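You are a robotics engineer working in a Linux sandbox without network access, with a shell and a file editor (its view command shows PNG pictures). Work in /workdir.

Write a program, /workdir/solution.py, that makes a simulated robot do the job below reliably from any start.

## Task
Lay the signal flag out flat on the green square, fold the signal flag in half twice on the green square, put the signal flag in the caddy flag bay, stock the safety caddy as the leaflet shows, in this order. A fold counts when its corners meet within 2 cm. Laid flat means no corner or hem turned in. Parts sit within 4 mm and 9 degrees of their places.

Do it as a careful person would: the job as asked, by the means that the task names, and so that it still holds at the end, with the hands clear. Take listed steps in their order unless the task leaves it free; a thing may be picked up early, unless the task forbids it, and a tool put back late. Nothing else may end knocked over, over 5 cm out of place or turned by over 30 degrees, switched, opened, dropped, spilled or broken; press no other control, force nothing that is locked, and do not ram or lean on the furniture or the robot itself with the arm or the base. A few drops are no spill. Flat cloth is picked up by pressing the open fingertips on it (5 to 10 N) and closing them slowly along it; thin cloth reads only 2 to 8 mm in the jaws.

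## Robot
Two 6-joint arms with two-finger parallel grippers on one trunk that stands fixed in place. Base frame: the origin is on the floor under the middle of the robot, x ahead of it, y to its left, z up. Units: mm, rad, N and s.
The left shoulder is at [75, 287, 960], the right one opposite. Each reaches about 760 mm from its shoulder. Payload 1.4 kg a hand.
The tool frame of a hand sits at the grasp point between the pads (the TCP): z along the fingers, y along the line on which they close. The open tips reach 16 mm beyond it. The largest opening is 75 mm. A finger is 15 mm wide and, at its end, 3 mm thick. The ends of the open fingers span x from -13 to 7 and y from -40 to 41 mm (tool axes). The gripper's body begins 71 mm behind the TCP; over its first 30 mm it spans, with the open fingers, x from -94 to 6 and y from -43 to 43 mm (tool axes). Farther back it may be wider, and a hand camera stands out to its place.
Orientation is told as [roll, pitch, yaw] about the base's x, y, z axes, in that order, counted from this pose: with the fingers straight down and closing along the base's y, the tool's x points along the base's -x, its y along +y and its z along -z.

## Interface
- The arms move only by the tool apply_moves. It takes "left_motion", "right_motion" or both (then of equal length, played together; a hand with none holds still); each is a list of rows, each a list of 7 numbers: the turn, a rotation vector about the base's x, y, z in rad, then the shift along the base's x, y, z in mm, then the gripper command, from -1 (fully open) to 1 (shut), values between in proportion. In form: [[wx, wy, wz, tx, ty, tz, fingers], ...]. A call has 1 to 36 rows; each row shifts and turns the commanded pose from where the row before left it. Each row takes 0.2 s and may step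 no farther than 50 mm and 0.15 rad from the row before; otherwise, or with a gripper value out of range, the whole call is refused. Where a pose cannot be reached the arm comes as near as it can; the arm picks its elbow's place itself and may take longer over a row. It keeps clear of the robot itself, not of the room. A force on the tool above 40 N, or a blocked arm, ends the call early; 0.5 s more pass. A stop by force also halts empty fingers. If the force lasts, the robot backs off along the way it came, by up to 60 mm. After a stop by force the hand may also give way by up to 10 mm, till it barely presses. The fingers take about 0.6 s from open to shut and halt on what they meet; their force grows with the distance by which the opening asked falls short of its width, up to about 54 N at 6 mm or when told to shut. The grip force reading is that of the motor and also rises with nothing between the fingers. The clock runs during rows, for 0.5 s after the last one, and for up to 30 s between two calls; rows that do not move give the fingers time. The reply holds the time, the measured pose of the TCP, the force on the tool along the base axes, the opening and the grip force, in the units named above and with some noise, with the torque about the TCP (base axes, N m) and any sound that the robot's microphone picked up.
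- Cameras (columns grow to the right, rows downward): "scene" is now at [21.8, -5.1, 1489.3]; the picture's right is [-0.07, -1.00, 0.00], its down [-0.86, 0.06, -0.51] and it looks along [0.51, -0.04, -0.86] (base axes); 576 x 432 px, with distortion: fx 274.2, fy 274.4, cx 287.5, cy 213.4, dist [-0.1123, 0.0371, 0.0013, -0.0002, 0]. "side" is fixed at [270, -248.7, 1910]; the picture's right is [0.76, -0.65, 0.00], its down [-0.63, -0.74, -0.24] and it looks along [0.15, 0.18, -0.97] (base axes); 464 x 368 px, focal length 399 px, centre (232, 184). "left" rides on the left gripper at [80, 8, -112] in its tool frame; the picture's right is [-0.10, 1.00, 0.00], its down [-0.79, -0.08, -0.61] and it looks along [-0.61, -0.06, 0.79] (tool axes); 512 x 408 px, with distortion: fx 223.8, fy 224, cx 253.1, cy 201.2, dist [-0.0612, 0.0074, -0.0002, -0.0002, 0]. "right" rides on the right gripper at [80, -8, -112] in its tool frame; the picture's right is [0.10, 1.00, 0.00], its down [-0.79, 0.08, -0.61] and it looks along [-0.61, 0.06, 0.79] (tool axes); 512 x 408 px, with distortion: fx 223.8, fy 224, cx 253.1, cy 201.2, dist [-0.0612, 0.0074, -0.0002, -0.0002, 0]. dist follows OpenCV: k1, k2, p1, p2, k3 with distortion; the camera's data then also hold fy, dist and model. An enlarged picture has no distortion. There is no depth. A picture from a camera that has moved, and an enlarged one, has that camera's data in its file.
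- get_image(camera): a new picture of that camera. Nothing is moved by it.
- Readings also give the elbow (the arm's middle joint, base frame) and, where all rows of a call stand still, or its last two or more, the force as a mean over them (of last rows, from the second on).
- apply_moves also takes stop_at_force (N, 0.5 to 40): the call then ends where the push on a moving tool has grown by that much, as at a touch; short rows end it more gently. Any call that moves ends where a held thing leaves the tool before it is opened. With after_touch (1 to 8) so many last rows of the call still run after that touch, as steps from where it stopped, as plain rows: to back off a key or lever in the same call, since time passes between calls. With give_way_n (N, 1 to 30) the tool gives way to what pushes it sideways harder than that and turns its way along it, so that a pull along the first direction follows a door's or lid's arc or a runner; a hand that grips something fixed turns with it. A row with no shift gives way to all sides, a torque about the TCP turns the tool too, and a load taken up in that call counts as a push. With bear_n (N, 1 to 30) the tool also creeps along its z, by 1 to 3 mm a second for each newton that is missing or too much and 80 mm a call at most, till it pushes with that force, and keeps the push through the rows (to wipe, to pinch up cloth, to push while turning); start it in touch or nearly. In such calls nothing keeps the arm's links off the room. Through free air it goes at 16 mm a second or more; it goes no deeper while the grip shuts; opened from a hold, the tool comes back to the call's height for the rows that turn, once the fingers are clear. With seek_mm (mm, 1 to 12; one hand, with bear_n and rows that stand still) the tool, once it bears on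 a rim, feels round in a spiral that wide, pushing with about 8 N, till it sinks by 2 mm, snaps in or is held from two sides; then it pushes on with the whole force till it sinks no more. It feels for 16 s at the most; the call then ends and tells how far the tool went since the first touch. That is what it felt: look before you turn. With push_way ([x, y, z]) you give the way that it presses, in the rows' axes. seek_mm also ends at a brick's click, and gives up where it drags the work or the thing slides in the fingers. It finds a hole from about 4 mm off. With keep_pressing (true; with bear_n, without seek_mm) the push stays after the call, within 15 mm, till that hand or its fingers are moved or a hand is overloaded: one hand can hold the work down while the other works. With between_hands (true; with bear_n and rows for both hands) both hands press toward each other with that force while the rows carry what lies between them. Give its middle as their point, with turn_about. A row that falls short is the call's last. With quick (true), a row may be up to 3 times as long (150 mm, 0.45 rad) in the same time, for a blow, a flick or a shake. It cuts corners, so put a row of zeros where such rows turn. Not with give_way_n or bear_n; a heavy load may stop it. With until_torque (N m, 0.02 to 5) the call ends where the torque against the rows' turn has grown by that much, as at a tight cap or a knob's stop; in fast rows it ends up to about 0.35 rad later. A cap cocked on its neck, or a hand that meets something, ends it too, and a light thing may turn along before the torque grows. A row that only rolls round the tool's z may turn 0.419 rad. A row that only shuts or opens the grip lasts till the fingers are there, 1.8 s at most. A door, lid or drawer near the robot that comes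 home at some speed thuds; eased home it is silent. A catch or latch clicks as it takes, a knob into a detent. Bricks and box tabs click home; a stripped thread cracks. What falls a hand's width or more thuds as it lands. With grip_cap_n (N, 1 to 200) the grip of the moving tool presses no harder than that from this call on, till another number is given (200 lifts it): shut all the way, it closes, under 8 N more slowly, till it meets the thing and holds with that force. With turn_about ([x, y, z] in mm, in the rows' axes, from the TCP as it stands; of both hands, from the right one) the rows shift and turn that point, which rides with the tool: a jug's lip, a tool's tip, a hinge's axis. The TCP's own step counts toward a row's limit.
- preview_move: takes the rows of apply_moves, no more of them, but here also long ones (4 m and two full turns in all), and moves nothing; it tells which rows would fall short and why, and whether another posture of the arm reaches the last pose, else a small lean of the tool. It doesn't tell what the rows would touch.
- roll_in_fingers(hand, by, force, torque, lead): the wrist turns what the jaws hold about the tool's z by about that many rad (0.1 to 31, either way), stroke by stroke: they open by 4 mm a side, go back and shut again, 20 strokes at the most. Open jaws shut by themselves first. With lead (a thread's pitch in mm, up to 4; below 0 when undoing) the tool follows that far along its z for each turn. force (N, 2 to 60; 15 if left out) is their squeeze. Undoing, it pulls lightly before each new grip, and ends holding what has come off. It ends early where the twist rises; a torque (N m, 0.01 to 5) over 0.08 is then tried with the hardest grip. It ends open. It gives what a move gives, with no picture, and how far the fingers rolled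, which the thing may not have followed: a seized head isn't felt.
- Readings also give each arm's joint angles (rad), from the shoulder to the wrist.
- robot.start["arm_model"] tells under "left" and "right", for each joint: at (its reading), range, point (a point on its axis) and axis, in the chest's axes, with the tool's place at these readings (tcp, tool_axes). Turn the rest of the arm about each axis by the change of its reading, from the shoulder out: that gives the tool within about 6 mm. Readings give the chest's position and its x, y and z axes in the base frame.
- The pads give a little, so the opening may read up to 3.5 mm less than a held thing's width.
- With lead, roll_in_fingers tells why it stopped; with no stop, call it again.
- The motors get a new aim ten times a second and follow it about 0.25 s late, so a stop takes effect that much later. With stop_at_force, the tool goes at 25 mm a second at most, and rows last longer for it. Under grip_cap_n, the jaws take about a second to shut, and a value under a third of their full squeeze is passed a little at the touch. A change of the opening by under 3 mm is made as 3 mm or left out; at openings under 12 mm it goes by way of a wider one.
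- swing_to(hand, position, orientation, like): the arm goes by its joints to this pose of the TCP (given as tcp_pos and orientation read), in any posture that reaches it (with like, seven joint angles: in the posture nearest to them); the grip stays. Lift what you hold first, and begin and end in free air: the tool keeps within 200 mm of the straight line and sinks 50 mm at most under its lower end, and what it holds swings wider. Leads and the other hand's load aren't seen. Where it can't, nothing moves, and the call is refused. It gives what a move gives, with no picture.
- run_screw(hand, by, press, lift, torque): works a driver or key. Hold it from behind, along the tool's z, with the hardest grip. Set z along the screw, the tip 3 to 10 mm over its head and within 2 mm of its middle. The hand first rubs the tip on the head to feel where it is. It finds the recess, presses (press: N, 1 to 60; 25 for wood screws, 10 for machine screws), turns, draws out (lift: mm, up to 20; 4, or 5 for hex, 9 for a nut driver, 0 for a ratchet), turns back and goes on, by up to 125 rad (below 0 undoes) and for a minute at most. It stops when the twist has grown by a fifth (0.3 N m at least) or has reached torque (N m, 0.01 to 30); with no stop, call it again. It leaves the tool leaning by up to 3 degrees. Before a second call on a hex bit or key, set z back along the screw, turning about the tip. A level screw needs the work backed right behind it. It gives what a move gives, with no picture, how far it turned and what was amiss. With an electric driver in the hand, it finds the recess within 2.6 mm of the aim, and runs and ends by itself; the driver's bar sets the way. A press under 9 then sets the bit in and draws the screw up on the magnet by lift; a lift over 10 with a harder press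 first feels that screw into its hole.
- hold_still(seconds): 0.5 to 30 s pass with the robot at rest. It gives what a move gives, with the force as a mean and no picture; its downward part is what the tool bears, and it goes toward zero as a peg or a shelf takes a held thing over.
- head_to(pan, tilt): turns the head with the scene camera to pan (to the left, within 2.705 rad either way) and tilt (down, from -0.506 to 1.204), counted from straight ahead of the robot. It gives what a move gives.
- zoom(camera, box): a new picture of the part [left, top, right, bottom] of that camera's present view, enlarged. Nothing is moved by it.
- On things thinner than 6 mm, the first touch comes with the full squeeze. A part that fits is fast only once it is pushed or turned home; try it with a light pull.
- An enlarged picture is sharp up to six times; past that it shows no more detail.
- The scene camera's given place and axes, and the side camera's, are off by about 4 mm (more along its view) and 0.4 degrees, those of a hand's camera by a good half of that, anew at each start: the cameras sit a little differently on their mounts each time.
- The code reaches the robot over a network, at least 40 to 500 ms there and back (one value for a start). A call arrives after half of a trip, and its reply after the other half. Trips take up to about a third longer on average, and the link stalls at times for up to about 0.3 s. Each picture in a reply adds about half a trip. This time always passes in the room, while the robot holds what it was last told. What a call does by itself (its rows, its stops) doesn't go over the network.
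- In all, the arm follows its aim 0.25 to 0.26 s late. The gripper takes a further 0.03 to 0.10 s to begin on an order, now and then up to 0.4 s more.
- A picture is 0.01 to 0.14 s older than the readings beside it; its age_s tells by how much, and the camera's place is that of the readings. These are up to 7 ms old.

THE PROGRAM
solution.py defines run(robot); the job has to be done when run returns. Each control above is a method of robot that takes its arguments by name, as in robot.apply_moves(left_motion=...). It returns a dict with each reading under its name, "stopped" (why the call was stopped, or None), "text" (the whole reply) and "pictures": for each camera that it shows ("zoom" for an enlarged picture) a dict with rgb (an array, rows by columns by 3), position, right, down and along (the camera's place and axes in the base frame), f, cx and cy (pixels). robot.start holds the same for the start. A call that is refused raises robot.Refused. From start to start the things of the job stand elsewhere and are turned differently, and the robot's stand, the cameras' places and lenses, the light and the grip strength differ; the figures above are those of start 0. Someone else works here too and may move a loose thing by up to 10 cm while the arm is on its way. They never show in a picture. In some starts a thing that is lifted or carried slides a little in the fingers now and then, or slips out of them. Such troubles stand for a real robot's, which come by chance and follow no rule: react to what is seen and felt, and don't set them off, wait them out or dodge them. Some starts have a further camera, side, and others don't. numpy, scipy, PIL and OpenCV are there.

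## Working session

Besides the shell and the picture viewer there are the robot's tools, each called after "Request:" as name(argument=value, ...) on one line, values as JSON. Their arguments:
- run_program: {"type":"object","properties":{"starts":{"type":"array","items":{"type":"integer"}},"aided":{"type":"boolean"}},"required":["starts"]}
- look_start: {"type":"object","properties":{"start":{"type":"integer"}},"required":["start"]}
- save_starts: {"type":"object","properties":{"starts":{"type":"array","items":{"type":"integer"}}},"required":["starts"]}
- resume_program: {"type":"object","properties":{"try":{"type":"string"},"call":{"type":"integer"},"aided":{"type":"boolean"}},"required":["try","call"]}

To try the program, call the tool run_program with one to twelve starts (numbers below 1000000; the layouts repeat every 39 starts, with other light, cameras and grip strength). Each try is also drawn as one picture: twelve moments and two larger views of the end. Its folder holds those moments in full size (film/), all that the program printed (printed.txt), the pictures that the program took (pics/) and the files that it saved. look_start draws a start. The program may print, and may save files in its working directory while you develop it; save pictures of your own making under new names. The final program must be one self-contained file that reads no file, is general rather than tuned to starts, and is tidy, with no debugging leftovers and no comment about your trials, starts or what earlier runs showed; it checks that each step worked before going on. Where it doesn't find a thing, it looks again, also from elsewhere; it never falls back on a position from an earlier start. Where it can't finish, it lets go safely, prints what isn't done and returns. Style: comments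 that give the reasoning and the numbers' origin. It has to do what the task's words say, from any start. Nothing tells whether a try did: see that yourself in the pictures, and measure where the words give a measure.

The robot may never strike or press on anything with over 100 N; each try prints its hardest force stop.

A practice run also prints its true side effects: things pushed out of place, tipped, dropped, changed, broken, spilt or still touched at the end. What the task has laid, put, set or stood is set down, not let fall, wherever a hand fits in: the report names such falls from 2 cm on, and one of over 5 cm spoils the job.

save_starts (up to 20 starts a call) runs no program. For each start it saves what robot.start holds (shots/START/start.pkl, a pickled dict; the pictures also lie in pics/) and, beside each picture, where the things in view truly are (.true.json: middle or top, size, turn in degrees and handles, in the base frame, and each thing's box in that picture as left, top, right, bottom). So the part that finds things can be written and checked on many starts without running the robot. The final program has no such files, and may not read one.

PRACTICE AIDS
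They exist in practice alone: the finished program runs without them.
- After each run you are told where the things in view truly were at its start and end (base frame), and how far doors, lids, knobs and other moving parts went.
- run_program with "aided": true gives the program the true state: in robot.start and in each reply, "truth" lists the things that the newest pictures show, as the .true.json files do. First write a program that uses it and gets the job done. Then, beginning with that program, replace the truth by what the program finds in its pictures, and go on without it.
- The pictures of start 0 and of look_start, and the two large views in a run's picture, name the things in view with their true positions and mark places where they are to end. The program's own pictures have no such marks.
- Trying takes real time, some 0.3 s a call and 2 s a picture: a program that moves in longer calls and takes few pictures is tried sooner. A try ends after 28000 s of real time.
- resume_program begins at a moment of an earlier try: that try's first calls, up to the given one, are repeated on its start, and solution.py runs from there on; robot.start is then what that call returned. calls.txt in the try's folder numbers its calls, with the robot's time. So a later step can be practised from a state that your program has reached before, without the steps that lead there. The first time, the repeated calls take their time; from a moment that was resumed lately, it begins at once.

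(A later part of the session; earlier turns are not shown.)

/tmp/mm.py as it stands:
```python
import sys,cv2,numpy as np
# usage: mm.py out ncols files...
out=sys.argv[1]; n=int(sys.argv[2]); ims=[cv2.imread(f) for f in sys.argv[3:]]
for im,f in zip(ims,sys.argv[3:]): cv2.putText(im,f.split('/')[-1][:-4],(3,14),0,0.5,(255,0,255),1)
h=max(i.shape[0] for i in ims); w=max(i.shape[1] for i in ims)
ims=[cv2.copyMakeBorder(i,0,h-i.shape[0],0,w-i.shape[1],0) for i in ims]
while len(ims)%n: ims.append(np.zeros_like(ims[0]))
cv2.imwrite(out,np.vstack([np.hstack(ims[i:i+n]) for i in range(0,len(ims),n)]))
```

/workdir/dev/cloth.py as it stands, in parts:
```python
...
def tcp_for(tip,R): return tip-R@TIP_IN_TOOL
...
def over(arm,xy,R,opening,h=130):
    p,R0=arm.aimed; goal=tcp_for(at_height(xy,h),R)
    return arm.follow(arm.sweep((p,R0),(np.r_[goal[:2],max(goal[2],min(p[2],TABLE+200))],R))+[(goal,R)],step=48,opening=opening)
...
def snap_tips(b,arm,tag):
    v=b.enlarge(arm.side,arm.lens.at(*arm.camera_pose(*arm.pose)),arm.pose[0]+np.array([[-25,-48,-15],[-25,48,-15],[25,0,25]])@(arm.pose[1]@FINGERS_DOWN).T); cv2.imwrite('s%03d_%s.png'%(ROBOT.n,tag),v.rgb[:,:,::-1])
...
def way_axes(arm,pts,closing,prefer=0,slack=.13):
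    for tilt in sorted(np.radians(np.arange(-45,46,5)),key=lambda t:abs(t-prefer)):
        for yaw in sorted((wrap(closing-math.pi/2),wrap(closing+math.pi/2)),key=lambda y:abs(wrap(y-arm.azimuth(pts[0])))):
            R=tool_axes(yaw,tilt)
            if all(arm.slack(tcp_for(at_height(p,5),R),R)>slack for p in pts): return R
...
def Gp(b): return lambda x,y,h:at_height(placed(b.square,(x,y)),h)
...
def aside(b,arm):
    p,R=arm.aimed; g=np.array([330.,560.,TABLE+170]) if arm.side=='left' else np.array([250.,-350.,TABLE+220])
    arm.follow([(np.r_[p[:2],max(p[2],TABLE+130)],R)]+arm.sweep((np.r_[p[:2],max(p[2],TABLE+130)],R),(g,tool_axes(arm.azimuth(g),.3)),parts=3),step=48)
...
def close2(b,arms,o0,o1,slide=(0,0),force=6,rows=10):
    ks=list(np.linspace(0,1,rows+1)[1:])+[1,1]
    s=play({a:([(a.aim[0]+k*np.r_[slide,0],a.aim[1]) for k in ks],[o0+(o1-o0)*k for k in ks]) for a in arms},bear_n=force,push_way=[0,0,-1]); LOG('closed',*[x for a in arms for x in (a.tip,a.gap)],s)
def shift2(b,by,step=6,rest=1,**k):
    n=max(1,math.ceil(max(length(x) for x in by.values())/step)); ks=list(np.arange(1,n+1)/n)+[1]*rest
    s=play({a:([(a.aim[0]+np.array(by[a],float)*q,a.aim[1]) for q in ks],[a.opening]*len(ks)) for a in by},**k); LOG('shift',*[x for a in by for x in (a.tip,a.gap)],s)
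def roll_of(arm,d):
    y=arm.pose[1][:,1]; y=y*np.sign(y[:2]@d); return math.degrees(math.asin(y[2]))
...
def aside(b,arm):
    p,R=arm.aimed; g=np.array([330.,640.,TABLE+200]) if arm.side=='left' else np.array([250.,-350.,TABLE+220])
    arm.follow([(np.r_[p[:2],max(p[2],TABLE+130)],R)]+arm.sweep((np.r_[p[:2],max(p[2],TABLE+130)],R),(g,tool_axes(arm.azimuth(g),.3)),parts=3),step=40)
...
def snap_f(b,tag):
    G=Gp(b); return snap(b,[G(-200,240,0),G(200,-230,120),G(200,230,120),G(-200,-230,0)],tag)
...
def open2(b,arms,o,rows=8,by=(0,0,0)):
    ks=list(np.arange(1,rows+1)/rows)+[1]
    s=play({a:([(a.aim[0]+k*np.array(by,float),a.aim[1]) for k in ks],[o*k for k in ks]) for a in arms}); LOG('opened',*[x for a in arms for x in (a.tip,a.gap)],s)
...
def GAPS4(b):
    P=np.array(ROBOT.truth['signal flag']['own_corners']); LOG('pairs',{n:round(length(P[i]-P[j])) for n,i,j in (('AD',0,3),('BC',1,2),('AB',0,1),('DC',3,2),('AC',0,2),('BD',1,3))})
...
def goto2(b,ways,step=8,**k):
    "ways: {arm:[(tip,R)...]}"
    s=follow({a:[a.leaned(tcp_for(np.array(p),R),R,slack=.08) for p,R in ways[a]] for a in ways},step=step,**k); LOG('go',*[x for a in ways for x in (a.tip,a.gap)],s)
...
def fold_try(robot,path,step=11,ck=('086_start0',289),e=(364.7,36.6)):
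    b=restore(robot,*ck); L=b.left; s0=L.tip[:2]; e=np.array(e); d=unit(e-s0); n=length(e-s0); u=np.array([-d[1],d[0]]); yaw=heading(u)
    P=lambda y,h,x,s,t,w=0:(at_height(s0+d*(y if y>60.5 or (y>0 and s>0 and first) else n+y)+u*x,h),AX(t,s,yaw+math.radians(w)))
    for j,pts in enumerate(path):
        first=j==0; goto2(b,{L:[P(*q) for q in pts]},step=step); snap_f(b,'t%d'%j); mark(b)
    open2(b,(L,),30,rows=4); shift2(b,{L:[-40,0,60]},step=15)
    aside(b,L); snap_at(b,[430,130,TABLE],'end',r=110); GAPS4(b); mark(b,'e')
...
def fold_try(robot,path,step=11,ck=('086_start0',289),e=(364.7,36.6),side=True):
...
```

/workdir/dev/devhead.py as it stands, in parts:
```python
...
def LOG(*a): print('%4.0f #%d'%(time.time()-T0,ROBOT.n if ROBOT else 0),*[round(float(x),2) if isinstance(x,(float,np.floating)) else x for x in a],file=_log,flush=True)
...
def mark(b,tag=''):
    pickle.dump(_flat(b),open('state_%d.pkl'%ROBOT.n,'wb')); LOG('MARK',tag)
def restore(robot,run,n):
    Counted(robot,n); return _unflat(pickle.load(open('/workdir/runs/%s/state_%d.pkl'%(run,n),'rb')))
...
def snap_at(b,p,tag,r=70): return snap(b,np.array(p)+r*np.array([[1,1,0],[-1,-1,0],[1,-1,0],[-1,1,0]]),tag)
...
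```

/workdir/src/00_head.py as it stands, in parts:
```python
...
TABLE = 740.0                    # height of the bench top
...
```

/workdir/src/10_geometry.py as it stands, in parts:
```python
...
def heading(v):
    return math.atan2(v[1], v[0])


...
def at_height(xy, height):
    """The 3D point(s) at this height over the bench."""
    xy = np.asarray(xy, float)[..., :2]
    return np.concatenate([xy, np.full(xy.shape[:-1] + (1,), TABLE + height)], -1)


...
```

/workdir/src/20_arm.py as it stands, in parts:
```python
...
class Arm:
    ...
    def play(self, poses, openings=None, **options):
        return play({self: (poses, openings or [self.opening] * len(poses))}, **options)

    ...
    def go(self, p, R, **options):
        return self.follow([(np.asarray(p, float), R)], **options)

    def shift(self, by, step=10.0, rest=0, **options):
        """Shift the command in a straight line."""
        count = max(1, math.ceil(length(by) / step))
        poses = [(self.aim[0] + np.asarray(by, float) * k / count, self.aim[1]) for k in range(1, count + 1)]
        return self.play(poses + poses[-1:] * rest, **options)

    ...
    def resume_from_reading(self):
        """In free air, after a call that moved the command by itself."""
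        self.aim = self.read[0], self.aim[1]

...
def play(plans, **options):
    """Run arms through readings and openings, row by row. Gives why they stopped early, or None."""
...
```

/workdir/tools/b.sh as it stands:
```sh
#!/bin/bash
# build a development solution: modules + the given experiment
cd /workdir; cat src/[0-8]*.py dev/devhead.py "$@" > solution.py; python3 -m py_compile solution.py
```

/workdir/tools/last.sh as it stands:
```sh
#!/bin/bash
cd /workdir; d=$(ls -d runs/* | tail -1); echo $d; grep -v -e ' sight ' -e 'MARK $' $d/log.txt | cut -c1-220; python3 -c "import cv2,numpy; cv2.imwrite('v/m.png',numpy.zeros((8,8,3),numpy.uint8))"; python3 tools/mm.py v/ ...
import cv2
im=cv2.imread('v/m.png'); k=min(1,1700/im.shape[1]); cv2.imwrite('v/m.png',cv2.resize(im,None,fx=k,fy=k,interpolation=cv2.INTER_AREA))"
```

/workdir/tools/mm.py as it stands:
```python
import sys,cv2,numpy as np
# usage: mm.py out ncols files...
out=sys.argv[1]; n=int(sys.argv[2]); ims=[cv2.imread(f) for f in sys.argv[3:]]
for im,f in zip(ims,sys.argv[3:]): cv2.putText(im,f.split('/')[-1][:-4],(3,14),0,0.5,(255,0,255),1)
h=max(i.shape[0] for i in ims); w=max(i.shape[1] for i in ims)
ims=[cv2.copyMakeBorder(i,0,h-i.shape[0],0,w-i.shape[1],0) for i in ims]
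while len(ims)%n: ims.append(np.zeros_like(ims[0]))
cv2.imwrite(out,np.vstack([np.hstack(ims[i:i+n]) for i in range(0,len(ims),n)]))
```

```bash
cd /workdir; tools/last.sh 4
```

```text
runs/093_start0
  56 #292 go [370.76 286.87 799.21] 1.8 None
  59 #293 snap t0 [[502,270,774],[500,19,740],[495,15,741],[480,265,743]] 826.0 0.39
  72 #294 go [383.72 236.37 825.66] 1.8 None
  74 #295 snap t1 [[480,202,752],[501,20,740],[495,15,741],[468,207,742]] 848.0 0.35
  85 #296 go [397.49 174.   856.25] 1.8 None
  87 #297 snap t2 [[447,124,756],[501,20,740],[495,14,741],[419,147,743]] 872.0 0.29
  98 #298 go [409.69  92.05 865.37] 1.8 None
 100 #299 snap t3 [[443,53,754],[501,19,740],[495,13,741],[401,86,746]] 878.0 0.24
 111 #300 go [411.97  30.51 846.54] 1.8 None
 113 #301 snap t4 [[435,26,741],[501,19,740],[494,11,741],[392,62,745]] 856.0 0.21
 121 #302 go [396.73  30.33 813.28] 1.8 None
 123 #303 snap t5 [[437,26,741],[501,19,740],[493,11,741],[395,58,744]] 823.0 0.22
 132 #304 go [366.52  39.08 765.24] 1.8 None
 133 #305 snap t6 [[435,24,741],[501,19,740],[493,11,741],[395,58,744]] 789.0 0.23
 144 #306 opened [366.82  37.67 764.72] 30.6 None
 147 #307 shift [323.45  31.68 820.18] 30.6 None
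 152 #309 snap end [[438,22,741],[501,19,740],[493,11,741],[395,58,743]] 781.0 0.23
 152 #309 pairs {'AD': 56, 'BC': 11, 'AB': 63, 'DC': 109, 'AC': 56, 'BD': 113}
 152 #309 MARK e
```

View /workdir/v/m.png

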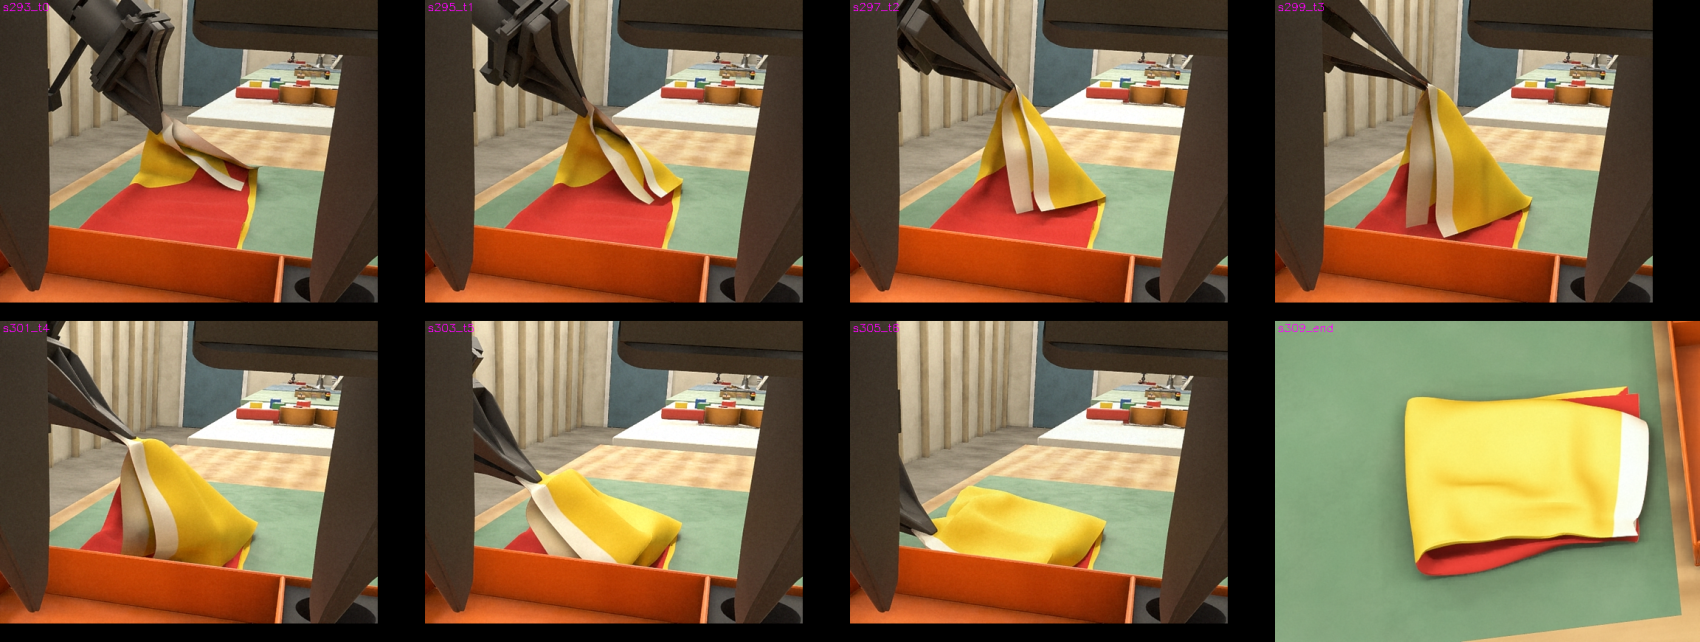

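```bash
cd /workdir; cat > dev/e82.py <<'E'
def run(robot): fold_try(robot,([(12,28,0,65,45),(45,50,0,30,47),(90,55,0,-10,48),(140,62,15,-50,46)],[(-140,98,55,-75,35)],[(-60,116,85,-85,25)],[(0,116,92,-90,22)],[(5,95,52,-90,35)],[(3,60,22,-90,45)],[(0,18,0,-90,45)]))
E
tools/b.sh dev/cloth.py dev/e82.py
```

```text
(no output)
```

Request:
resume_program(try="086_start0", call=289, aided=true)

```text
start 0: the program ran to its end; ended at 652 s after 20 calls; force stops 0; side effects: none; picture: runs/094_start0/film.png
truly, at the start (base frame, mm): signal flag middle [485.0, 176.0, 743.0], its own corners [[326.0, 320.0, 740.0], [334.0, 25.0, 740.0], [550.0, 239.0, 741.0], [629.0, 351.0, 740.0]], 74% lying open; green square top [485.0, 215.0, 740.0], turned -90.0 degrees; caddy flag bay top [437.0, -135.0, 744.0], turned -90.0 degrees; signal horn middle [485.0, -342.0, 804.0], turned 43.0 degrees; flashlight middle [572.0, -547.0, 797.0], turned 57.0 degrees; spare plug tube middle [487.0, -420.0, 790.0], turned -137.0 degrees; shear pin tube middle [365.0, -455.0, 775.0], turned -53.0 degrees; large bung middle [425.0, -474.0, 782.0], turned 18.0 degrees; medium bung middle [553.0, -440.0, 776.0], turned -125.0 degrees; small bung middle [420.0, -359.0, 770.0], turned -109.0 degrees; patch tub middle [360.0, -324.0, 778.0], turned -177.0 degrees; safety caddy middle [500.0, -135.0, 760.0], turned -90.0 degrees
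truly, at the end (base frame, mm): signal flag middle [426.0, 102.0, 749.0], its own corners [[454.0, 12.0, 741.0], [498.0, 18.0, 740.0], [488.0, 7.0, 741.0], [428.0, 42.0, 741.0]], 22% lying open; green square top [485.0, 215.0, 740.0], turned -90.0 degrees; caddy flag bay top [437.0, -135.0, 744.0], turned -90.0 degrees; signal horn middle [485.0, -342.0, 804.0], turned 43.0 degrees; flashlight middle [572.0, -547.0, 797.0], turned 57.0 degrees; spare plug tube middle [487.0, -420.0, 790.0], turned -137.0 degrees; shear pin tube middle [365.0, -455.0, 775.0], turned -53.0 degrees; large bung middle [425.0, -474.0, 782.0], turned 18.0 degrees; medium bung middle [553.0, -440.0, 776.0], turned -125.0 degrees; small bung middle [420.0, -359.0, 770.0], turned -109.0 degrees; patch tub middle [360.0, -324.0, 778.0], turned -177.0 degrees; safety caddy middle [500.0, -135.0, 760.0], turned -90.0 degrees; caddy leaflet middle [916.0, -123.0, 873.0], turned -78.0 degrees
```

```bash
cd /workdir; tools/last.sh 4
```

```text
runs/094_start0
  68 #292 go [386.59 235.78 806.71] 1.8 None
  70 #293 snap t0 [[503,224,749],[498,19,740],[492,14,741],[490,228,741]] 829.0 0.36
  83 #294 go [427.53 169.78 844.33] 1.8 None
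  85 #295 snap t1 [[496,159,742],[498,19,740],[492,13,741],[485,174,741]] 860.0 0.3
 102 #296 go [455.08  94.06 861.91] 1.8 None
 104 #297 snap t2 [[469,85,743],[498,18,740],[491,9,741],[462,86,745]] 878.0 0.25
 116 #298 go [460.41  33.76 862.54] 1.8 None
 118 #299 snap t3 [[477,14,744],[498,18,740],[491,8,741],[451,30,746]] 878.0 0.21
 128 #300 go [412.71  31.32 833.11] 1.8 None
 129 #301 snap t4 [[460,23,741],[498,18,740],[490,8,741],[447,32,741]] 848.0 0.22
 138 #302 go [383.77  33.09 801.72] 1.8 None
 140 #303 snap t5 [[456,18,741],[498,18,740],[489,7,741],[432,45,741]] 816.0 0.23
 149 #304 go [363.71  37.19 760.6 ] 1.8 None
 152 #305 snap t6 [[454,12,741],[497,18,740],[488,7,741],[429,43,741]] 780.0 0.22
 165 #306 opened [364.85  36.14 761.56] 30.6 None
 168 #307 shift [324.1   31.73 819.2 ] 30.6 None
 174 #309 snap end [[454,12,741],[498,18,740],[488,7,741],[428,42,741]] 780.0 0.22
 174 #309 pairs {'AD': 40, 'BC': 15, 'AB': 44, 'DC': 69, 'AC': 34, 'BD': 74}
 174 #309 MARK e
```

View /workdir/v/m.png

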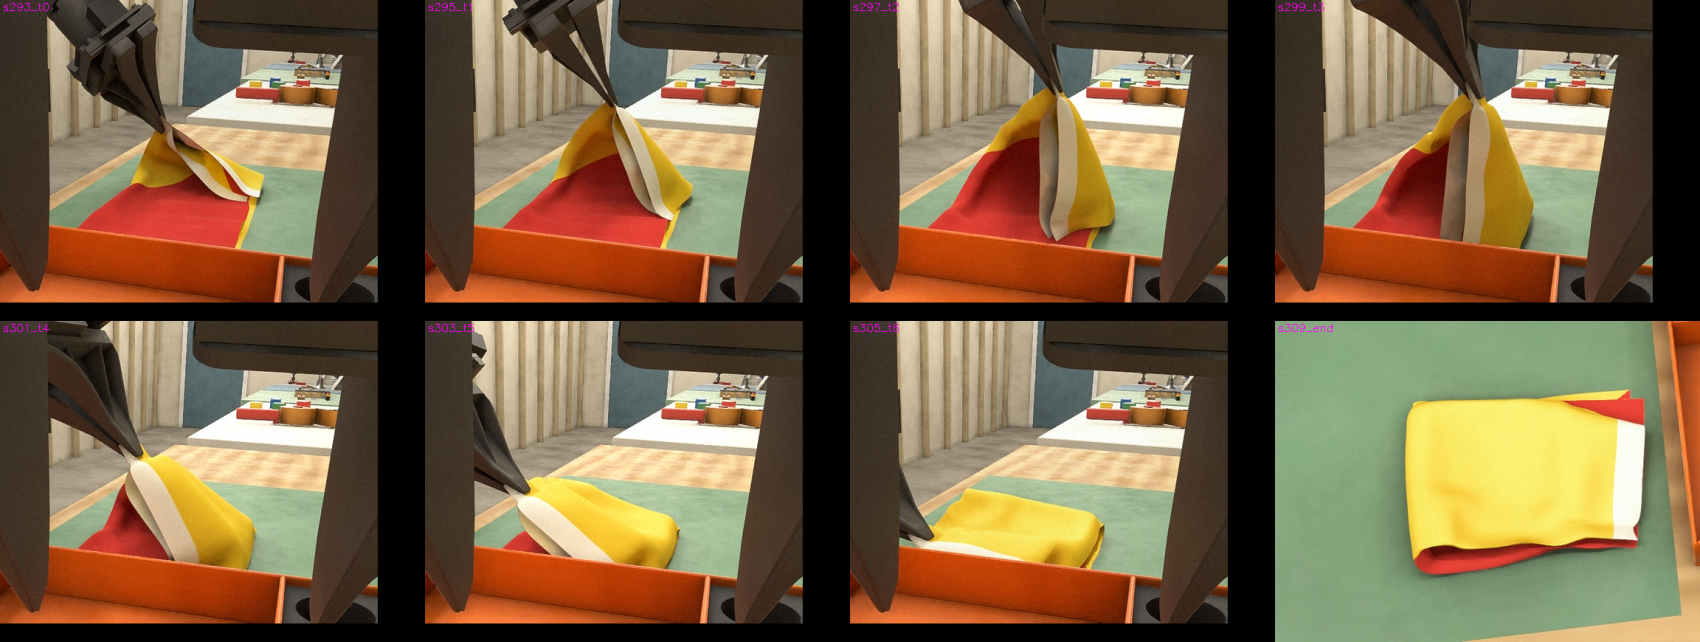

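```bash
cd /workdir; cat > dev/e83.py <<'E'
def run(robot): fold_try(robot,([(12,28,0,65,45),(45,50,0,30,47),(90,55,0,-10,48),(140,62,15,-50,46),(-140,98,55,-75,35),(-60,122,105,-85,22)],[(0,128,145,-90,15)],[(5,115,120,-90,20)],[(5,105,78,-90,28)],[(5,86,40,-90,38)],[(3,55,13,-90,45)],[(0,18,0,-90,45)]))
E
cat > dev/e84.py <<'E'
def run(robot): fold_try(robot,([(12,28,0,65,45),(45,50,0,30,47),(90,55,0,-10,48),(140,62,15,-50,46),(-140,95,55,-75,35)],[(-60,103,75,-85,30,-10)],[(-10,104,80,-90,28,-15)],[(20,104,80,-90,28,-15)],[(15,86,42,-90,38,-10)],[(8,55,14,-90,45,-5)],[(0,18,0,-90,45)]))
E
tools/b.sh dev/cloth.py dev/e83.py
```

```text
(no output)
```

Request:
resume_program(try="086_start0", call=289, aided=true)

```text
start 0: the program ran to its end; ended at 655 s after 21 calls; force stops 0; side effects: none; picture: runs/095_start0/film.png
truly, at the start (base frame, mm): signal flag middle [485.0, 176.0, 743.0], its own corners [[326.0, 320.0, 740.0], [334.0, 25.0, 740.0], [550.0, 239.0, 741.0], [629.0, 351.0, 740.0]], 74% lying open; green square top [485.0, 215.0, 740.0], turned -90.0 degrees; caddy flag bay top [437.0, -135.0, 744.0], turned -90.0 degrees; signal horn middle [485.0, -342.0, 804.0], turned 43.0 degrees; flashlight middle [572.0, -547.0, 797.0], turned 57.0 degrees; spare plug tube middle [487.0, -420.0, 790.0], turned -137.0 degrees; shear pin tube middle [365.0, -455.0, 775.0], turned -53.0 degrees; large bung middle [425.0, -474.0, 782.0], turned 18.0 degrees; medium bung middle [553.0, -440.0, 776.0], turned -125.0 degrees; small bung middle [420.0, -359.0, 770.0], turned -109.0 degrees; patch tub middle [360.0, -324.0, 778.0], turned -177.0 degrees; safety caddy middle [500.0, -135.0, 760.0], turned -90.0 degrees
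truly, at the end (base frame, mm): signal flag middle [429.0, 99.0, 751.0], its own corners [[489.0, -2.0, 749.0], [494.0, 11.0, 740.0], [481.0, -2.0, 740.0], [480.0, 25.0, 742.0]], 22% lying open; green square top [485.0, 215.0, 740.0], turned -90.0 degrees; caddy flag bay top [437.0, -135.0, 744.0], turned -90.0 degrees; signal horn middle [485.0, -342.0, 804.0], turned 43.0 degrees; flashlight middle [572.0, -547.0, 797.0], turned 57.0 degrees; spare plug tube middle [487.0, -420.0, 790.0], turned -137.0 degrees; shear pin tube middle [365.0, -455.0, 775.0], turned -53.0 degrees; large bung middle [425.0, -474.0, 782.0], turned 18.0 degrees; medium bung middle [553.0, -440.0, 776.0], turned -125.0 degrees; small bung middle [420.0, -359.0, 770.0], turned -109.0 degrees; patch tub middle [360.0, -324.0, 778.0], turned -177.0 degrees; safety caddy middle [500.0, -135.0, 760.0], turned -90.0 degrees; caddy leaflet middle [916.0, -123.0, 873.0], turned -78.0 degrees
```

```bash
cd /workdir; tools/last.sh 8; cp v/m.png v/m1.png; tools/b.sh dev/cloth.py dev/e84.py
```

```text
runs/095_start0
  99 #293 go [474.3   93.79 867.44] 1.8 None
 102 #294 snap t0 [[509,67,750],[498,18,740],[491,8,741],[469,96,748]] 883.0 0.25
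 114 #295 go [513.38  33.22 871.83] 1.8 None
 117 #296 snap t1 [[538,-3,764],[497,15,740],[489,2,740],[507,18,765]] 899.0 0.23
 127 #297 go [482.    29.42 854.4 ] 1.8 None
 130 #298 snap t2 [[539,14,742],[497,14,740],[487,1,741],[500,37,740]] 864.0 0.25
 144 #299 go [438.9   30.45 844.21] 1.8 None
 146 #300 snap t3 [[508,4,742],[496,12,740],[485,0,742],[494,31,741]] 859.0 0.23
 158 #301 go [400.1   32.16 824.46] 1.8 None
 160 #302 snap t4 [[494,1,743],[494,12,740],[482,-1,742],[481,27,745]] 838.0 0.22
 169 #303 go [375.67  34.39 796.84] 1.8 None
 172 #304 snap t5 [[487,-1,746],[494,11,740],[481,-2,741],[479,25,741]] 810.0 0.22
 182 #305 go [364.12  36.05 761.51] 1.8 None
 184 #306 snap t6 [[489,-4,748],[494,11,740],[481,-2,740],[480,24,741]] 787.0 0.23
 198 #307 opened [365.14  35.85 761.04] 30.6 None
 206 #308 shift [323.48  32.02 818.9 ] 30.6 None
 211 #310 snap end [[489,-2,749],[494,11,740],[481,-2,740],[480,25,742]] 784.0 0.22
 211 #310 pairs {'AD': 29, 'BC': 18, 'AB': 17, 'DC': 27, 'AC': 12, 'BD': 20}
 211 #310 MARK e
```

Request:
resume_program(try="086_start0", call=289, aided=true)

```text
start 0: the program ran to its end; ended at 652 s after 20 calls; force stops 0; side effects: none; picture: runs/096_start0/film.png
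truly, at the start (base frame, mm): signal flag middle [485.0, 176.0, 743.0], its own corners [[326.0, 320.0, 740.0], [334.0, 25.0, 740.0], [550.0, 239.0, 741.0], [629.0, 351.0, 740.0]], 74% lying open; green square top [485.0, 215.0, 740.0], turned -90.0 degrees; caddy flag bay top [437.0, -135.0, 744.0], turned -90.0 degrees; signal horn middle [485.0, -342.0, 804.0], turned 43.0 degrees; flashlight middle [572.0, -547.0, 797.0], turned 57.0 degrees; spare plug tube middle [487.0, -420.0, 790.0], turned -137.0 degrees; shear pin tube middle [365.0, -455.0, 775.0], turned -53.0 degrees; large bung middle [425.0, -474.0, 782.0], turned 18.0 degrees; medium bung middle [553.0, -440.0, 776.0], turned -125.0 degrees; small bung middle [420.0, -359.0, 770.0], turned -109.0 degrees; patch tub middle [360.0, -324.0, 778.0], turned -177.0 degrees; safety caddy middle [500.0, -135.0, 760.0], turned -90.0 degrees
truly, at the end (base frame, mm): signal flag middle [427.0, 95.0, 751.0], its own corners [[456.0, 45.0, 745.0], [494.0, 13.0, 740.0], [479.0, 1.0, 740.0], [464.0, 57.0, 754.0]], 23% lying open; green square top [485.0, 215.0, 740.0], turned -90.0 degrees; caddy flag bay top [437.0, -135.0, 744.0], turned -90.0 degrees; signal horn middle [485.0, -342.0, 804.0], turned 43.0 degrees; flashlight middle [572.0, -547.0, 797.0], turned 57.0 degrees; spare plug tube middle [487.0, -420.0, 790.0], turned -137.0 degrees; shear pin tube middle [365.0, -455.0, 775.0], turned -53.0 degrees; large bung middle [425.0, -474.0, 782.0], turned 18.0 degrees; medium bung middle [553.0, -440.0, 776.0], turned -125.0 degrees; small bung middle [420.0, -359.0, 770.0], turned -109.0 degrees; patch tub middle [360.0, -324.0, 778.0], turned -177.0 degrees; safety caddy middle [500.0, -135.0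, 760.0], turned -90.0 degrees; caddy leaflet middle [916.0, -123.0, 873.0], turned -78.0 degrees
```

```bash
cd /workdir; tools/last.sh 8; python3 -c "
import cv2,numpy as np
a,b=cv2.imread('v/m1.png'),cv2.imread('v/m.png'); cv2.imwrite('v/m.png',np.vstack([a,b]))"
```

```text
runs/096_start0
  77 #292 go [427.48 171.59 840.79] 1.8 None
  80 #293 snap t0 [[499,155,741],[498,18,740],[492,13,741],[489,190,741]] 857.0 0.31
  92 #294 go [444.49  94.87 849.22] 1.8 None
  94 #295 snap t1 [[495,119,750],[498,17,740],[490,10,741],[486,130,748]] 865.0 0.27
 106 #296 go [447.92  44.86 850.74] 1.8 None
 108 #297 snap t2 [[481,88,753],[497,16,740],[486,6,741],[479,103,763]] 866.0 0.24
 117 #298 go [445.32  11.85 849.82] 1.8 None
 120 #299 snap t3 [[454,43,741],[496,14,740],[483,3,741],[464,62,746]] 865.0 0.22
 132 #300 go [404.43  21.7  825.12] 1.8 None
 134 #301 snap t4 [[456,36,741],[495,14,740],[482,2,741],[468,57,746]] 839.0 0.23
 146 #302 go [376.13  28.41 797.93] 1.8 None
 148 #303 snap t5 [[455,50,743],[495,13,740],[481,1,741],[462,56,756]] 812.0 0.23
 159 #304 go [363.59  37.23 760.54] 1.8 None
 161 #305 snap t6 [[453,50,746],[494,13,740],[479,1,740],[460,56,759]] 789.0 0.23
 173 #306 opened [365.15  36.07 761.38] 30.6 None
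 183 #307 shift [324.19  31.86 819.1 ] 30.6 None
 193 #309 snap end [[456,45,745],[494,13,740],[479,1,740],[464,57,754]] 785.0 0.23
 193 #309 pairs {'AD': 17, 'BC': 19, 'AB': 50, 'DC': 60, 'AC': 50, 'BD': 55}
 193 #309 MARK e
```

View /workdir/v/m.png

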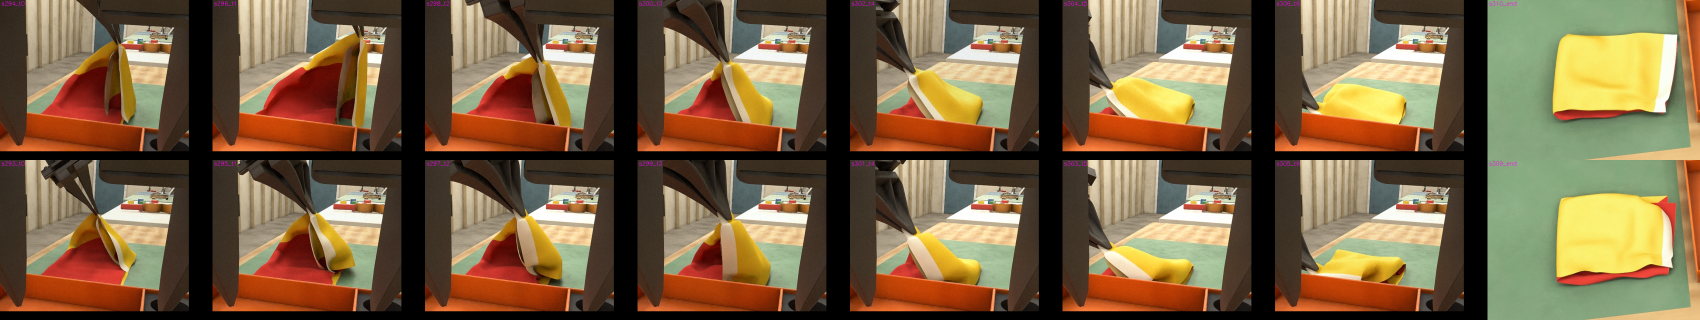

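```bash
cd /workdir; python3 tools/mm.py v/m.png 4 runs/095_start0/s[0-9]*.png; python3 -c "
import cv2
im=cv2.imread('v/m.png'); print(im.shape)"; ls runs/095_start0/film
```

```text
(870, 2304, 3)
00_613s.png
01_613s.png
02_613s.png
03_647s.png
04_647s.png
05_647s.png
06_647s.png
07_647s.png
08_647s.png
09_655s.png
10_655s.png
11_655s.png
```

View /workdir/v/m.png

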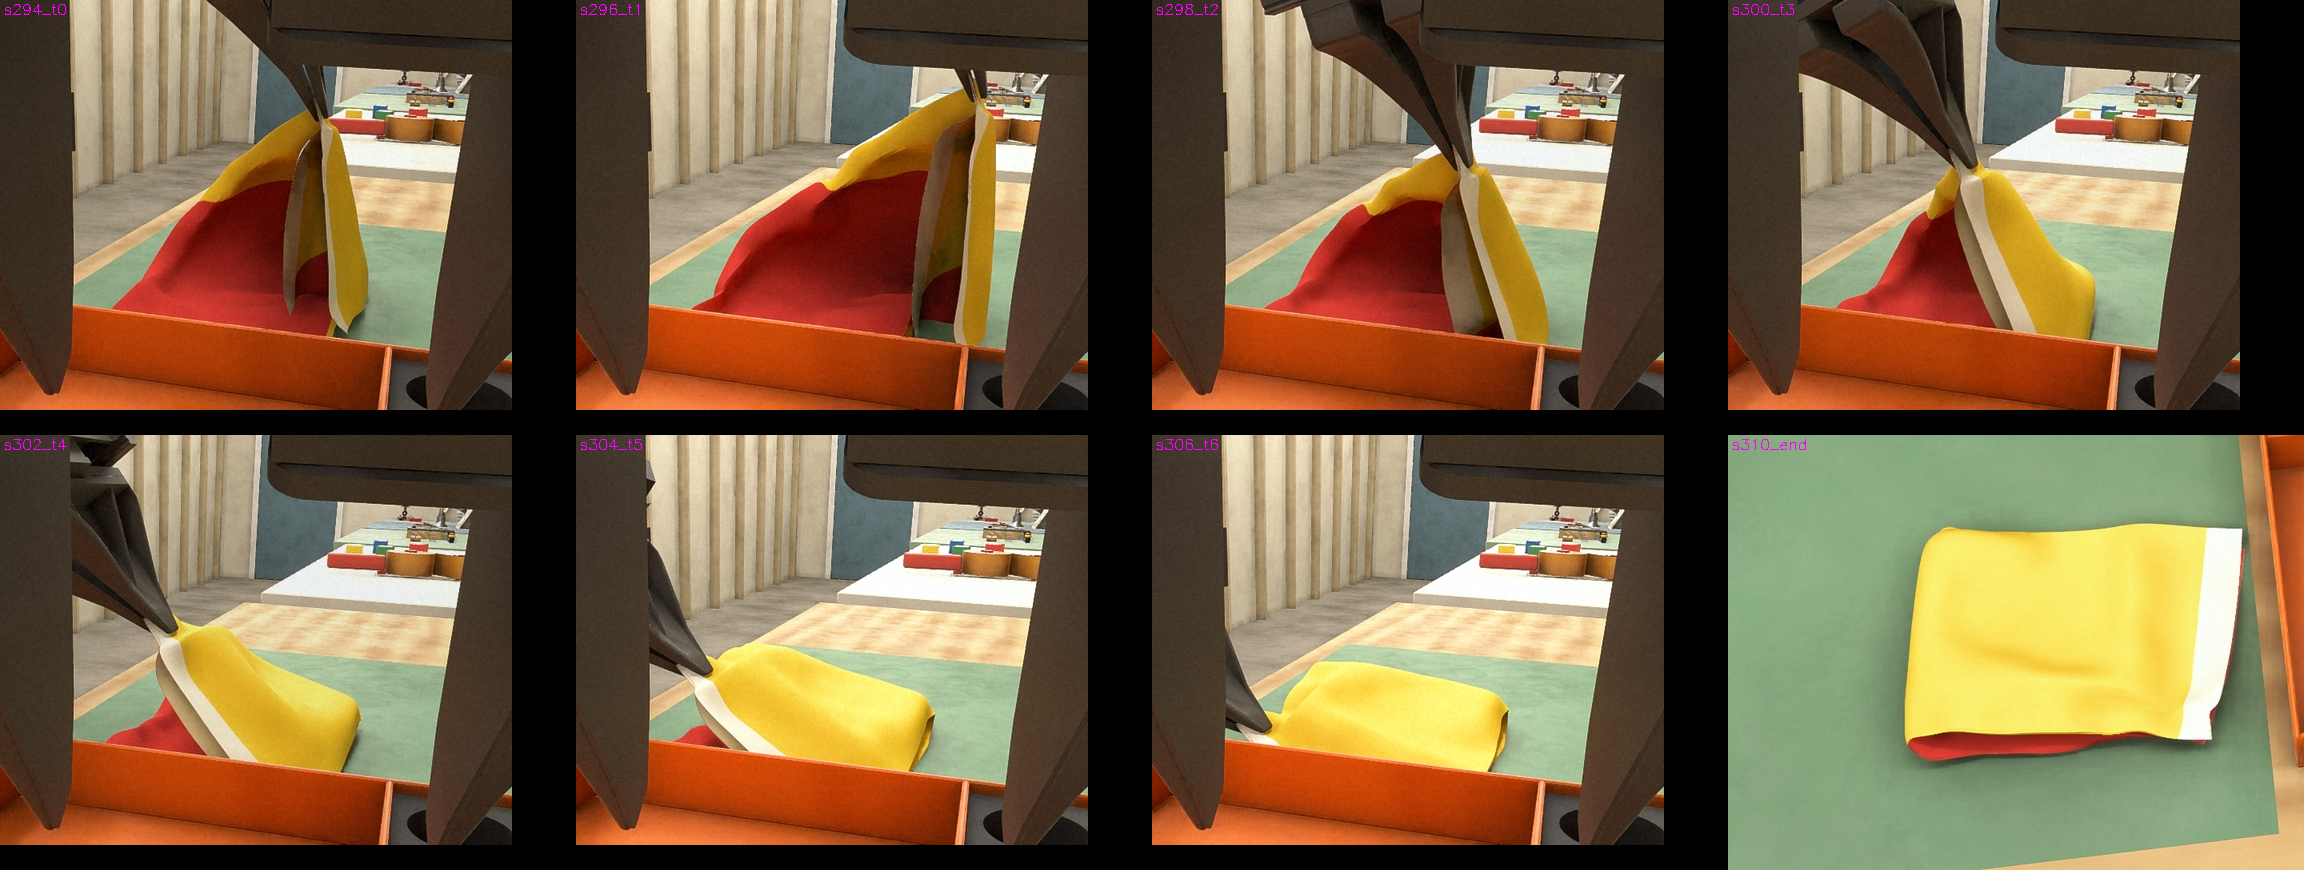

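```bash
cd /workdir; cat > dev/e85.py <<'E'
def run(robot): fold_try(robot,([(12,28,0,65,45),(45,50,0,30,47),(85,58,8,-10,47)],[(125,100,70,-55,35)],[(170,128,130,-80,20)],[(-90,132,150,-90,15)],[(-5,130,150,-90,15)],[(0,115,120,-90,20),(0,105,78,-90,28)],[(0,86,40,-90,38),(0,55,13,-90,45),(0,18,0,-90,45)]))
E
cat > dev/e86.py <<'E'
def run(robot): fold_try(robot,([(12,28,0,65,45),(45,50,0,30,47),(85,58,8,-10,47),(125,100,70,-55,35),(170,128,130,-85,20)],[(-90,135,165,-110,10)],[(-15,132,180,-115,5)],[(-10,112,160,-110,10)],[(-5,105,110,-100,22)],[(0,100,70,-90,30)],[(0,84,40,-90,38),(0,55,13,-90,45),(0,18,0,-90,45)]))
E
tools/b.sh dev/cloth.py dev/e85.py
```

```text
(no output)
```

Request:
resume_program(try="086_start0", call=289, aided=true)

```text
start 0: the program ran to its end; ended at 655 s after 20 calls; force stops 0; side effects: none; picture: runs/097_start0/film.png
truly, at the start (base frame, mm): signal flag middle [485.0, 176.0, 743.0], its own corners [[326.0, 320.0, 740.0], [334.0, 25.0, 740.0], [550.0, 239.0, 741.0], [629.0, 351.0, 740.0]], 74% lying open; green square top [485.0, 215.0, 740.0], turned -90.0 degrees; caddy flag bay top [437.0, -135.0, 744.0], turned -90.0 degrees; signal horn middle [485.0, -342.0, 804.0], turned 43.0 degrees; flashlight middle [572.0, -547.0, 797.0], turned 57.0 degrees; spare plug tube middle [487.0, -420.0, 790.0], turned -137.0 degrees; shear pin tube middle [365.0, -455.0, 775.0], turned -53.0 degrees; large bung middle [425.0, -474.0, 782.0], turned 18.0 degrees; medium bung middle [553.0, -440.0, 776.0], turned -125.0 degrees; small bung middle [420.0, -359.0, 770.0], turned -109.0 degrees; patch tub middle [360.0, -324.0, 778.0], turned -177.0 degrees; safety caddy middle [500.0, -135.0, 760.0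], turned -90.0 degrees
truly, at the end (base frame, mm): signal flag middle [433.0, 88.0, 752.0], its own corners [[486.0, -13.0, 748.0], [493.0, 12.0, 740.0], [483.0, 1.0, 740.0], [448.0, 23.0, 741.0]], 21% lying open; green square top [485.0, 215.0, 740.0], turned -90.0 degrees; caddy flag bay top [437.0, -135.0, 744.0], turned -90.0 degrees; signal horn middle [485.0, -342.0, 804.0], turned 43.0 degrees; flashlight middle [572.0, -547.0, 797.0], turned 57.0 degrees; spare plug tube middle [487.0, -420.0, 790.0], turned -137.0 degrees; shear pin tube middle [365.0, -455.0, 775.0], turned -53.0 degrees; large bung middle [425.0, -474.0, 782.0], turned 18.0 degrees; medium bung middle [553.0, -440.0, 776.0], turned -125.0 degrees; small bung middle [420.0, -359.0, 770.0], turned -109.0 degrees; patch tub middle [360.0, -324.0, 778.0], turned -177.0 degrees; safety caddy middle [500.0, -135.0, 760.0], turned -90.0 degrees; caddy leaflet middle [916.0, -123.0, 873.0], turned -78.0 degrees
```

```bash
cd /workdir; tools/last.sh 8; cp v/m.png v/m1.png; tools/b.sh dev/cloth.py dev/e86.py
```

```text
runs/097_start0
  50 #292 go [382.39 290.99 801.96] 1.8 None
  52 #293 snap t0 [[511,275,767],[498,18,740],[492,14,741],[490,265,742]] 828.0 0.4
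  65 #294 go [445.22 249.13 845.5 ] 1.8 None
  66 #295 snap t1 [[520,240,745],[498,18,740],[492,13,741],[507,240,740]] 865.0 0.34
  77 #296 go [505.19 204.72 873.87] 1.8 None
  79 #297 snap t2 [[540,190,756],[497,18,740],[492,10,741],[507,201,754]] 891.0 0.28
  90 #298 go [520.01 118.94 876.96] 1.8 None
  92 #299 snap t3 [[536,95,756],[497,17,740],[491,8,741],[499,116,762]] 894.0 0.26
 104 #300 go [516.36  35.72 876.21] 1.8 None
 105 #301 snap t4 [[522,14,753],[495,14,740],[489,4,741],[481,40,763]] 891.0 0.24
 117 #302 go [437.18  37.27 841.56] 1.8 None
 119 #303 snap t5 [[508,14,740],[494,13,740],[486,3,742],[470,38,741]] 851.0 0.23
 135 #304 go [362.46  36.54 761.04] 1.8 None
 137 #305 snap t6 [[485,-12,740],[493,12,740],[482,1,740],[447,23,741]] 791.0 0.21
 147 #306 opened [363.59  35.78 761.72] 30.4 None
 151 #307 shift [323.36  31.79 819.52] 30.4 None
 154 #309 snap end [[486,-13,748],[493,12,740],[483,1,740],[448,23,741]] 787.0 0.21
 154 #309 pairs {'AD': 53, 'BC': 15, 'AB': 27, 'DC': 41, 'AC': 16, 'BD': 46}
 154 #309 MARK e
```

Request:
resume_program(try="086_start0", call=289, aided=true)

```text
start 0: the program ran to its end; ended at 655 s after 21 calls; force stops 0; side effects: none; picture: runs/098_start0/film.png
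truly, at the start (base frame, mm): signal flag middle [485.0, 176.0, 743.0], its own corners [[326.0, 320.0, 740.0], [334.0, 25.0, 740.0], [550.0, 239.0, 741.0], [629.0, 351.0, 740.0]], 74% lying open; green square top [485.0, 215.0, 740.0], turned -90.0 degrees; caddy flag bay top [437.0, -135.0, 744.0], turned -90.0 degrees; signal horn middle [485.0, -342.0, 804.0], turned 43.0 degrees; flashlight middle [572.0, -547.0, 797.0], turned 57.0 degrees; spare plug tube middle [487.0, -420.0, 790.0], turned -137.0 degrees; shear pin tube middle [365.0, -455.0, 775.0], turned -53.0 degrees; large bung middle [425.0, -474.0, 782.0], turned 18.0 degrees; medium bung middle [553.0, -440.0, 776.0], turned -125.0 degrees; small bung middle [420.0, -359.0, 770.0], turned -109.0 degrees; patch tub middle [360.0, -324.0, 778.0], turned -177.0 degrees; safety caddy middle [500.0, -135.0, 760.0], turned -90.0 degrees
truly, at the end (base frame, mm): signal flag middle [436.0, 88.0, 756.0], its own corners [[472.0, 0.0, 753.0], [485.0, 3.0, 740.0], [471.0, -8.0, 740.0], [417.0, 30.0, 753.0]], 21% lying open; green square top [485.0, 215.0, 740.0], turned -90.0 degrees; caddy flag bay top [437.0, -135.0, 744.0], turned -90.0 degrees; signal horn middle [485.0, -342.0, 804.0], turned 43.0 degrees; flashlight middle [572.0, -547.0, 797.0], turned 57.0 degrees; spare plug tube middle [487.0, -420.0, 790.0], turned -137.0 degrees; shear pin tube middle [365.0, -455.0, 775.0], turned -53.0 degrees; large bung middle [425.0, -474.0, 782.0], turned 18.0 degrees; medium bung middle [553.0, -440.0, 776.0], turned -125.0 degrees; small bung middle [420.0, -359.0, 770.0], turned -109.0 degrees; patch tub middle [360.0, -324.0, 778.0], turned -177.0 degrees; safety caddy middle [500.0, -135.0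, 760.0], turned -90.0 degrees; caddy leaflet middle [916.0, -123.0, 873.0], turned -78.0 degrees
```

```bash
cd /workdir; tools/last.sh 8; cat > tools/st.py <<'E'
import cv2,numpy as np
a,b=cv2.imread('v/m1.png'),cv2.imread('v/m.png'); w=max(a.shape[1],b.shape[1]); cv2.imwrite('v/m.png',np.vstack([np.pad(x,((0,0),(0,w-x.shape[1]),(0,0))) for x in (a,b)]))
E
python3 tools/st.py
```

```text
runs/098_start0
  87 #293 go [503.71 205.32 873.29] 1.8 None
  89 #294 snap t0 [[538,179,757],[495,14,740],[489,7,741],[496,198,756]] 891.0 0.28
 106 #295 go [537.2  121.39 881.25] 1.8 None
 109 #296 snap t1 [[560,90,767],[494,11,740],[487,3,741],[515,122,773]] 902.0 0.25
 123 #297 go [543.02  48.66 876.61] 1.8 None
 126 #298 snap t2 [[542,29,756],[491,7,740],[483,-2,741],[512,45,768]] 894.0 0.24
 138 #299 go [526.07  40.07 856.03] 1.8 None
 141 #300 snap t3 [[505,42,740],[489,5,740],[481,-4,741],[484,55,749]] 872.0 0.25
 156 #301 go [469.12  39.81 842.15] 1.8 None
 159 #302 snap t4 [[501,46,740],[488,4,740],[479,-5,742],[476,63,742]] 839.0 0.24
 174 #303 go [430.7   35.45 839.07] 1.8 None
 177 #304 snap t5 [[495,34,740],[486,3,740],[474,-7,743],[452,62,744]] 854.0 0.22
 205 #305 go [361.95  37.72 760.52] 1.8 None
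 208 #306 snap t6 [[472,3,754],[485,3,740],[470,-8,740],[416,33,752]] 799.0 0.21
 221 #307 opened [363.07  36.48 761.08] 30.6 None
 229 #308 shift [322.75  32.11 818.7 ] 30.6 None
 234 #310 snap end [[472,0,753],[485,3,740],[471,-8,740],[417,30,753]] 797.0 0.21
 234 #310 pairs {'AD': 63, 'BC': 18, 'AB': 19, 'DC': 67, 'AC': 15, 'BD': 74}
 234 #310 MARK e
```

View /workdir/v/m.png

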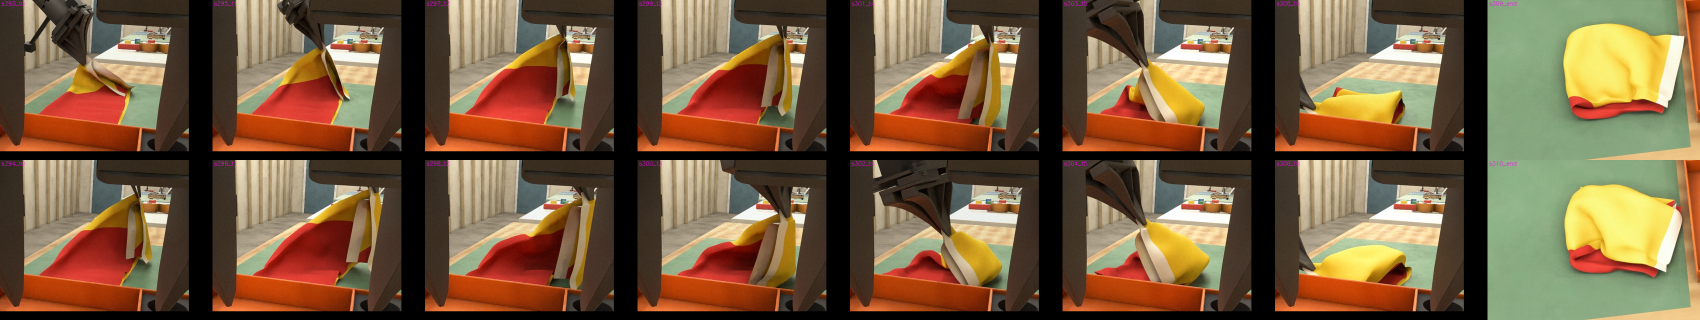

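```bash
cd /workdir; cat >> dev/cloth.py <<'E'
def nose_grip(b,arm,pin,out,o=75,force=6,R=None,parts=(55,36,19),pics=True):
    "finger 2 pins the stack at pin; finger 1 comes in along -out"
    xy=pin+out*(o/2+1.5); R=way_axes(arm,[xy,pin],heading(out)) if R is None else R
    over(arm,xy,R,o,h=100); arm.go(tcp_for(at_height(xy,45),R),R,step=25,rest=2)
    for h in (25,12,0):
        off=np.r_[xy,TABLE+h]-arm.tip; arm.shift(off,step=6,rest=1)
    arm.play([arm.aim]*4,bear_n=force,push_way=[0,0,-1]); LOG('down',arm.tip-np.r_[xy,TABLE],arm.force,roll_of(arm,out))
    if pics: snap_tips(b,arm,'d')
    for o1 in parts:
        o0=arm.opening; close2(b,(arm,),o0,o1,slide=-out*(o0-o1)/2,rows=5,force=force)
        if pics: snap_tips(b,arm,'c')
    arm.play([(arm.aim[0]-np.r_[out*7,0],arm.aim[1])],[0]); LOG('gap',arm.gap)
    if pics: snap_tips(b,arm,'s')
    shift2(b,{arm:[0,0,22]},step=5); arm.resume_from_reading()
    return R
E
cat > dev/e87.py <<'E'
def run(robot):
    b=restore(robot,'092_start0',309); L,R=b.left,b.right; G=Gp(b); aside(b,R); v=snap_at(b,[430,130,TABLE],'start',r=120)
    out=np.array([0,1.]); pin=np.array([418.,155.])
    Rr=nose_grip(b,L,pin,out); mark(b,'held')
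    P=lambda k,h:(at_height(pin+out*k,h),Rr)
    for j,pts in enumerate(([(-20,90),(-30,170)],[(60,185)],[(40,150),(0,130)],[(-60,80)],[(-120,15)])):
        goto2(b,{L:[P(*q) for q in pts]},step=10); snap_f(b,'c%d'%j); mark(b)
    open2(b,(L,),30,rows=4); shift2(b,{L:[0,0,70]},step=15)
    aside(b,L); snap_at(b,[420,110,TABLE],'end',r=120); GAPS4(b); mark(b,'e')
E
tools/b.sh dev/cloth.py dev/e87.py
```

```text
(no output)
```

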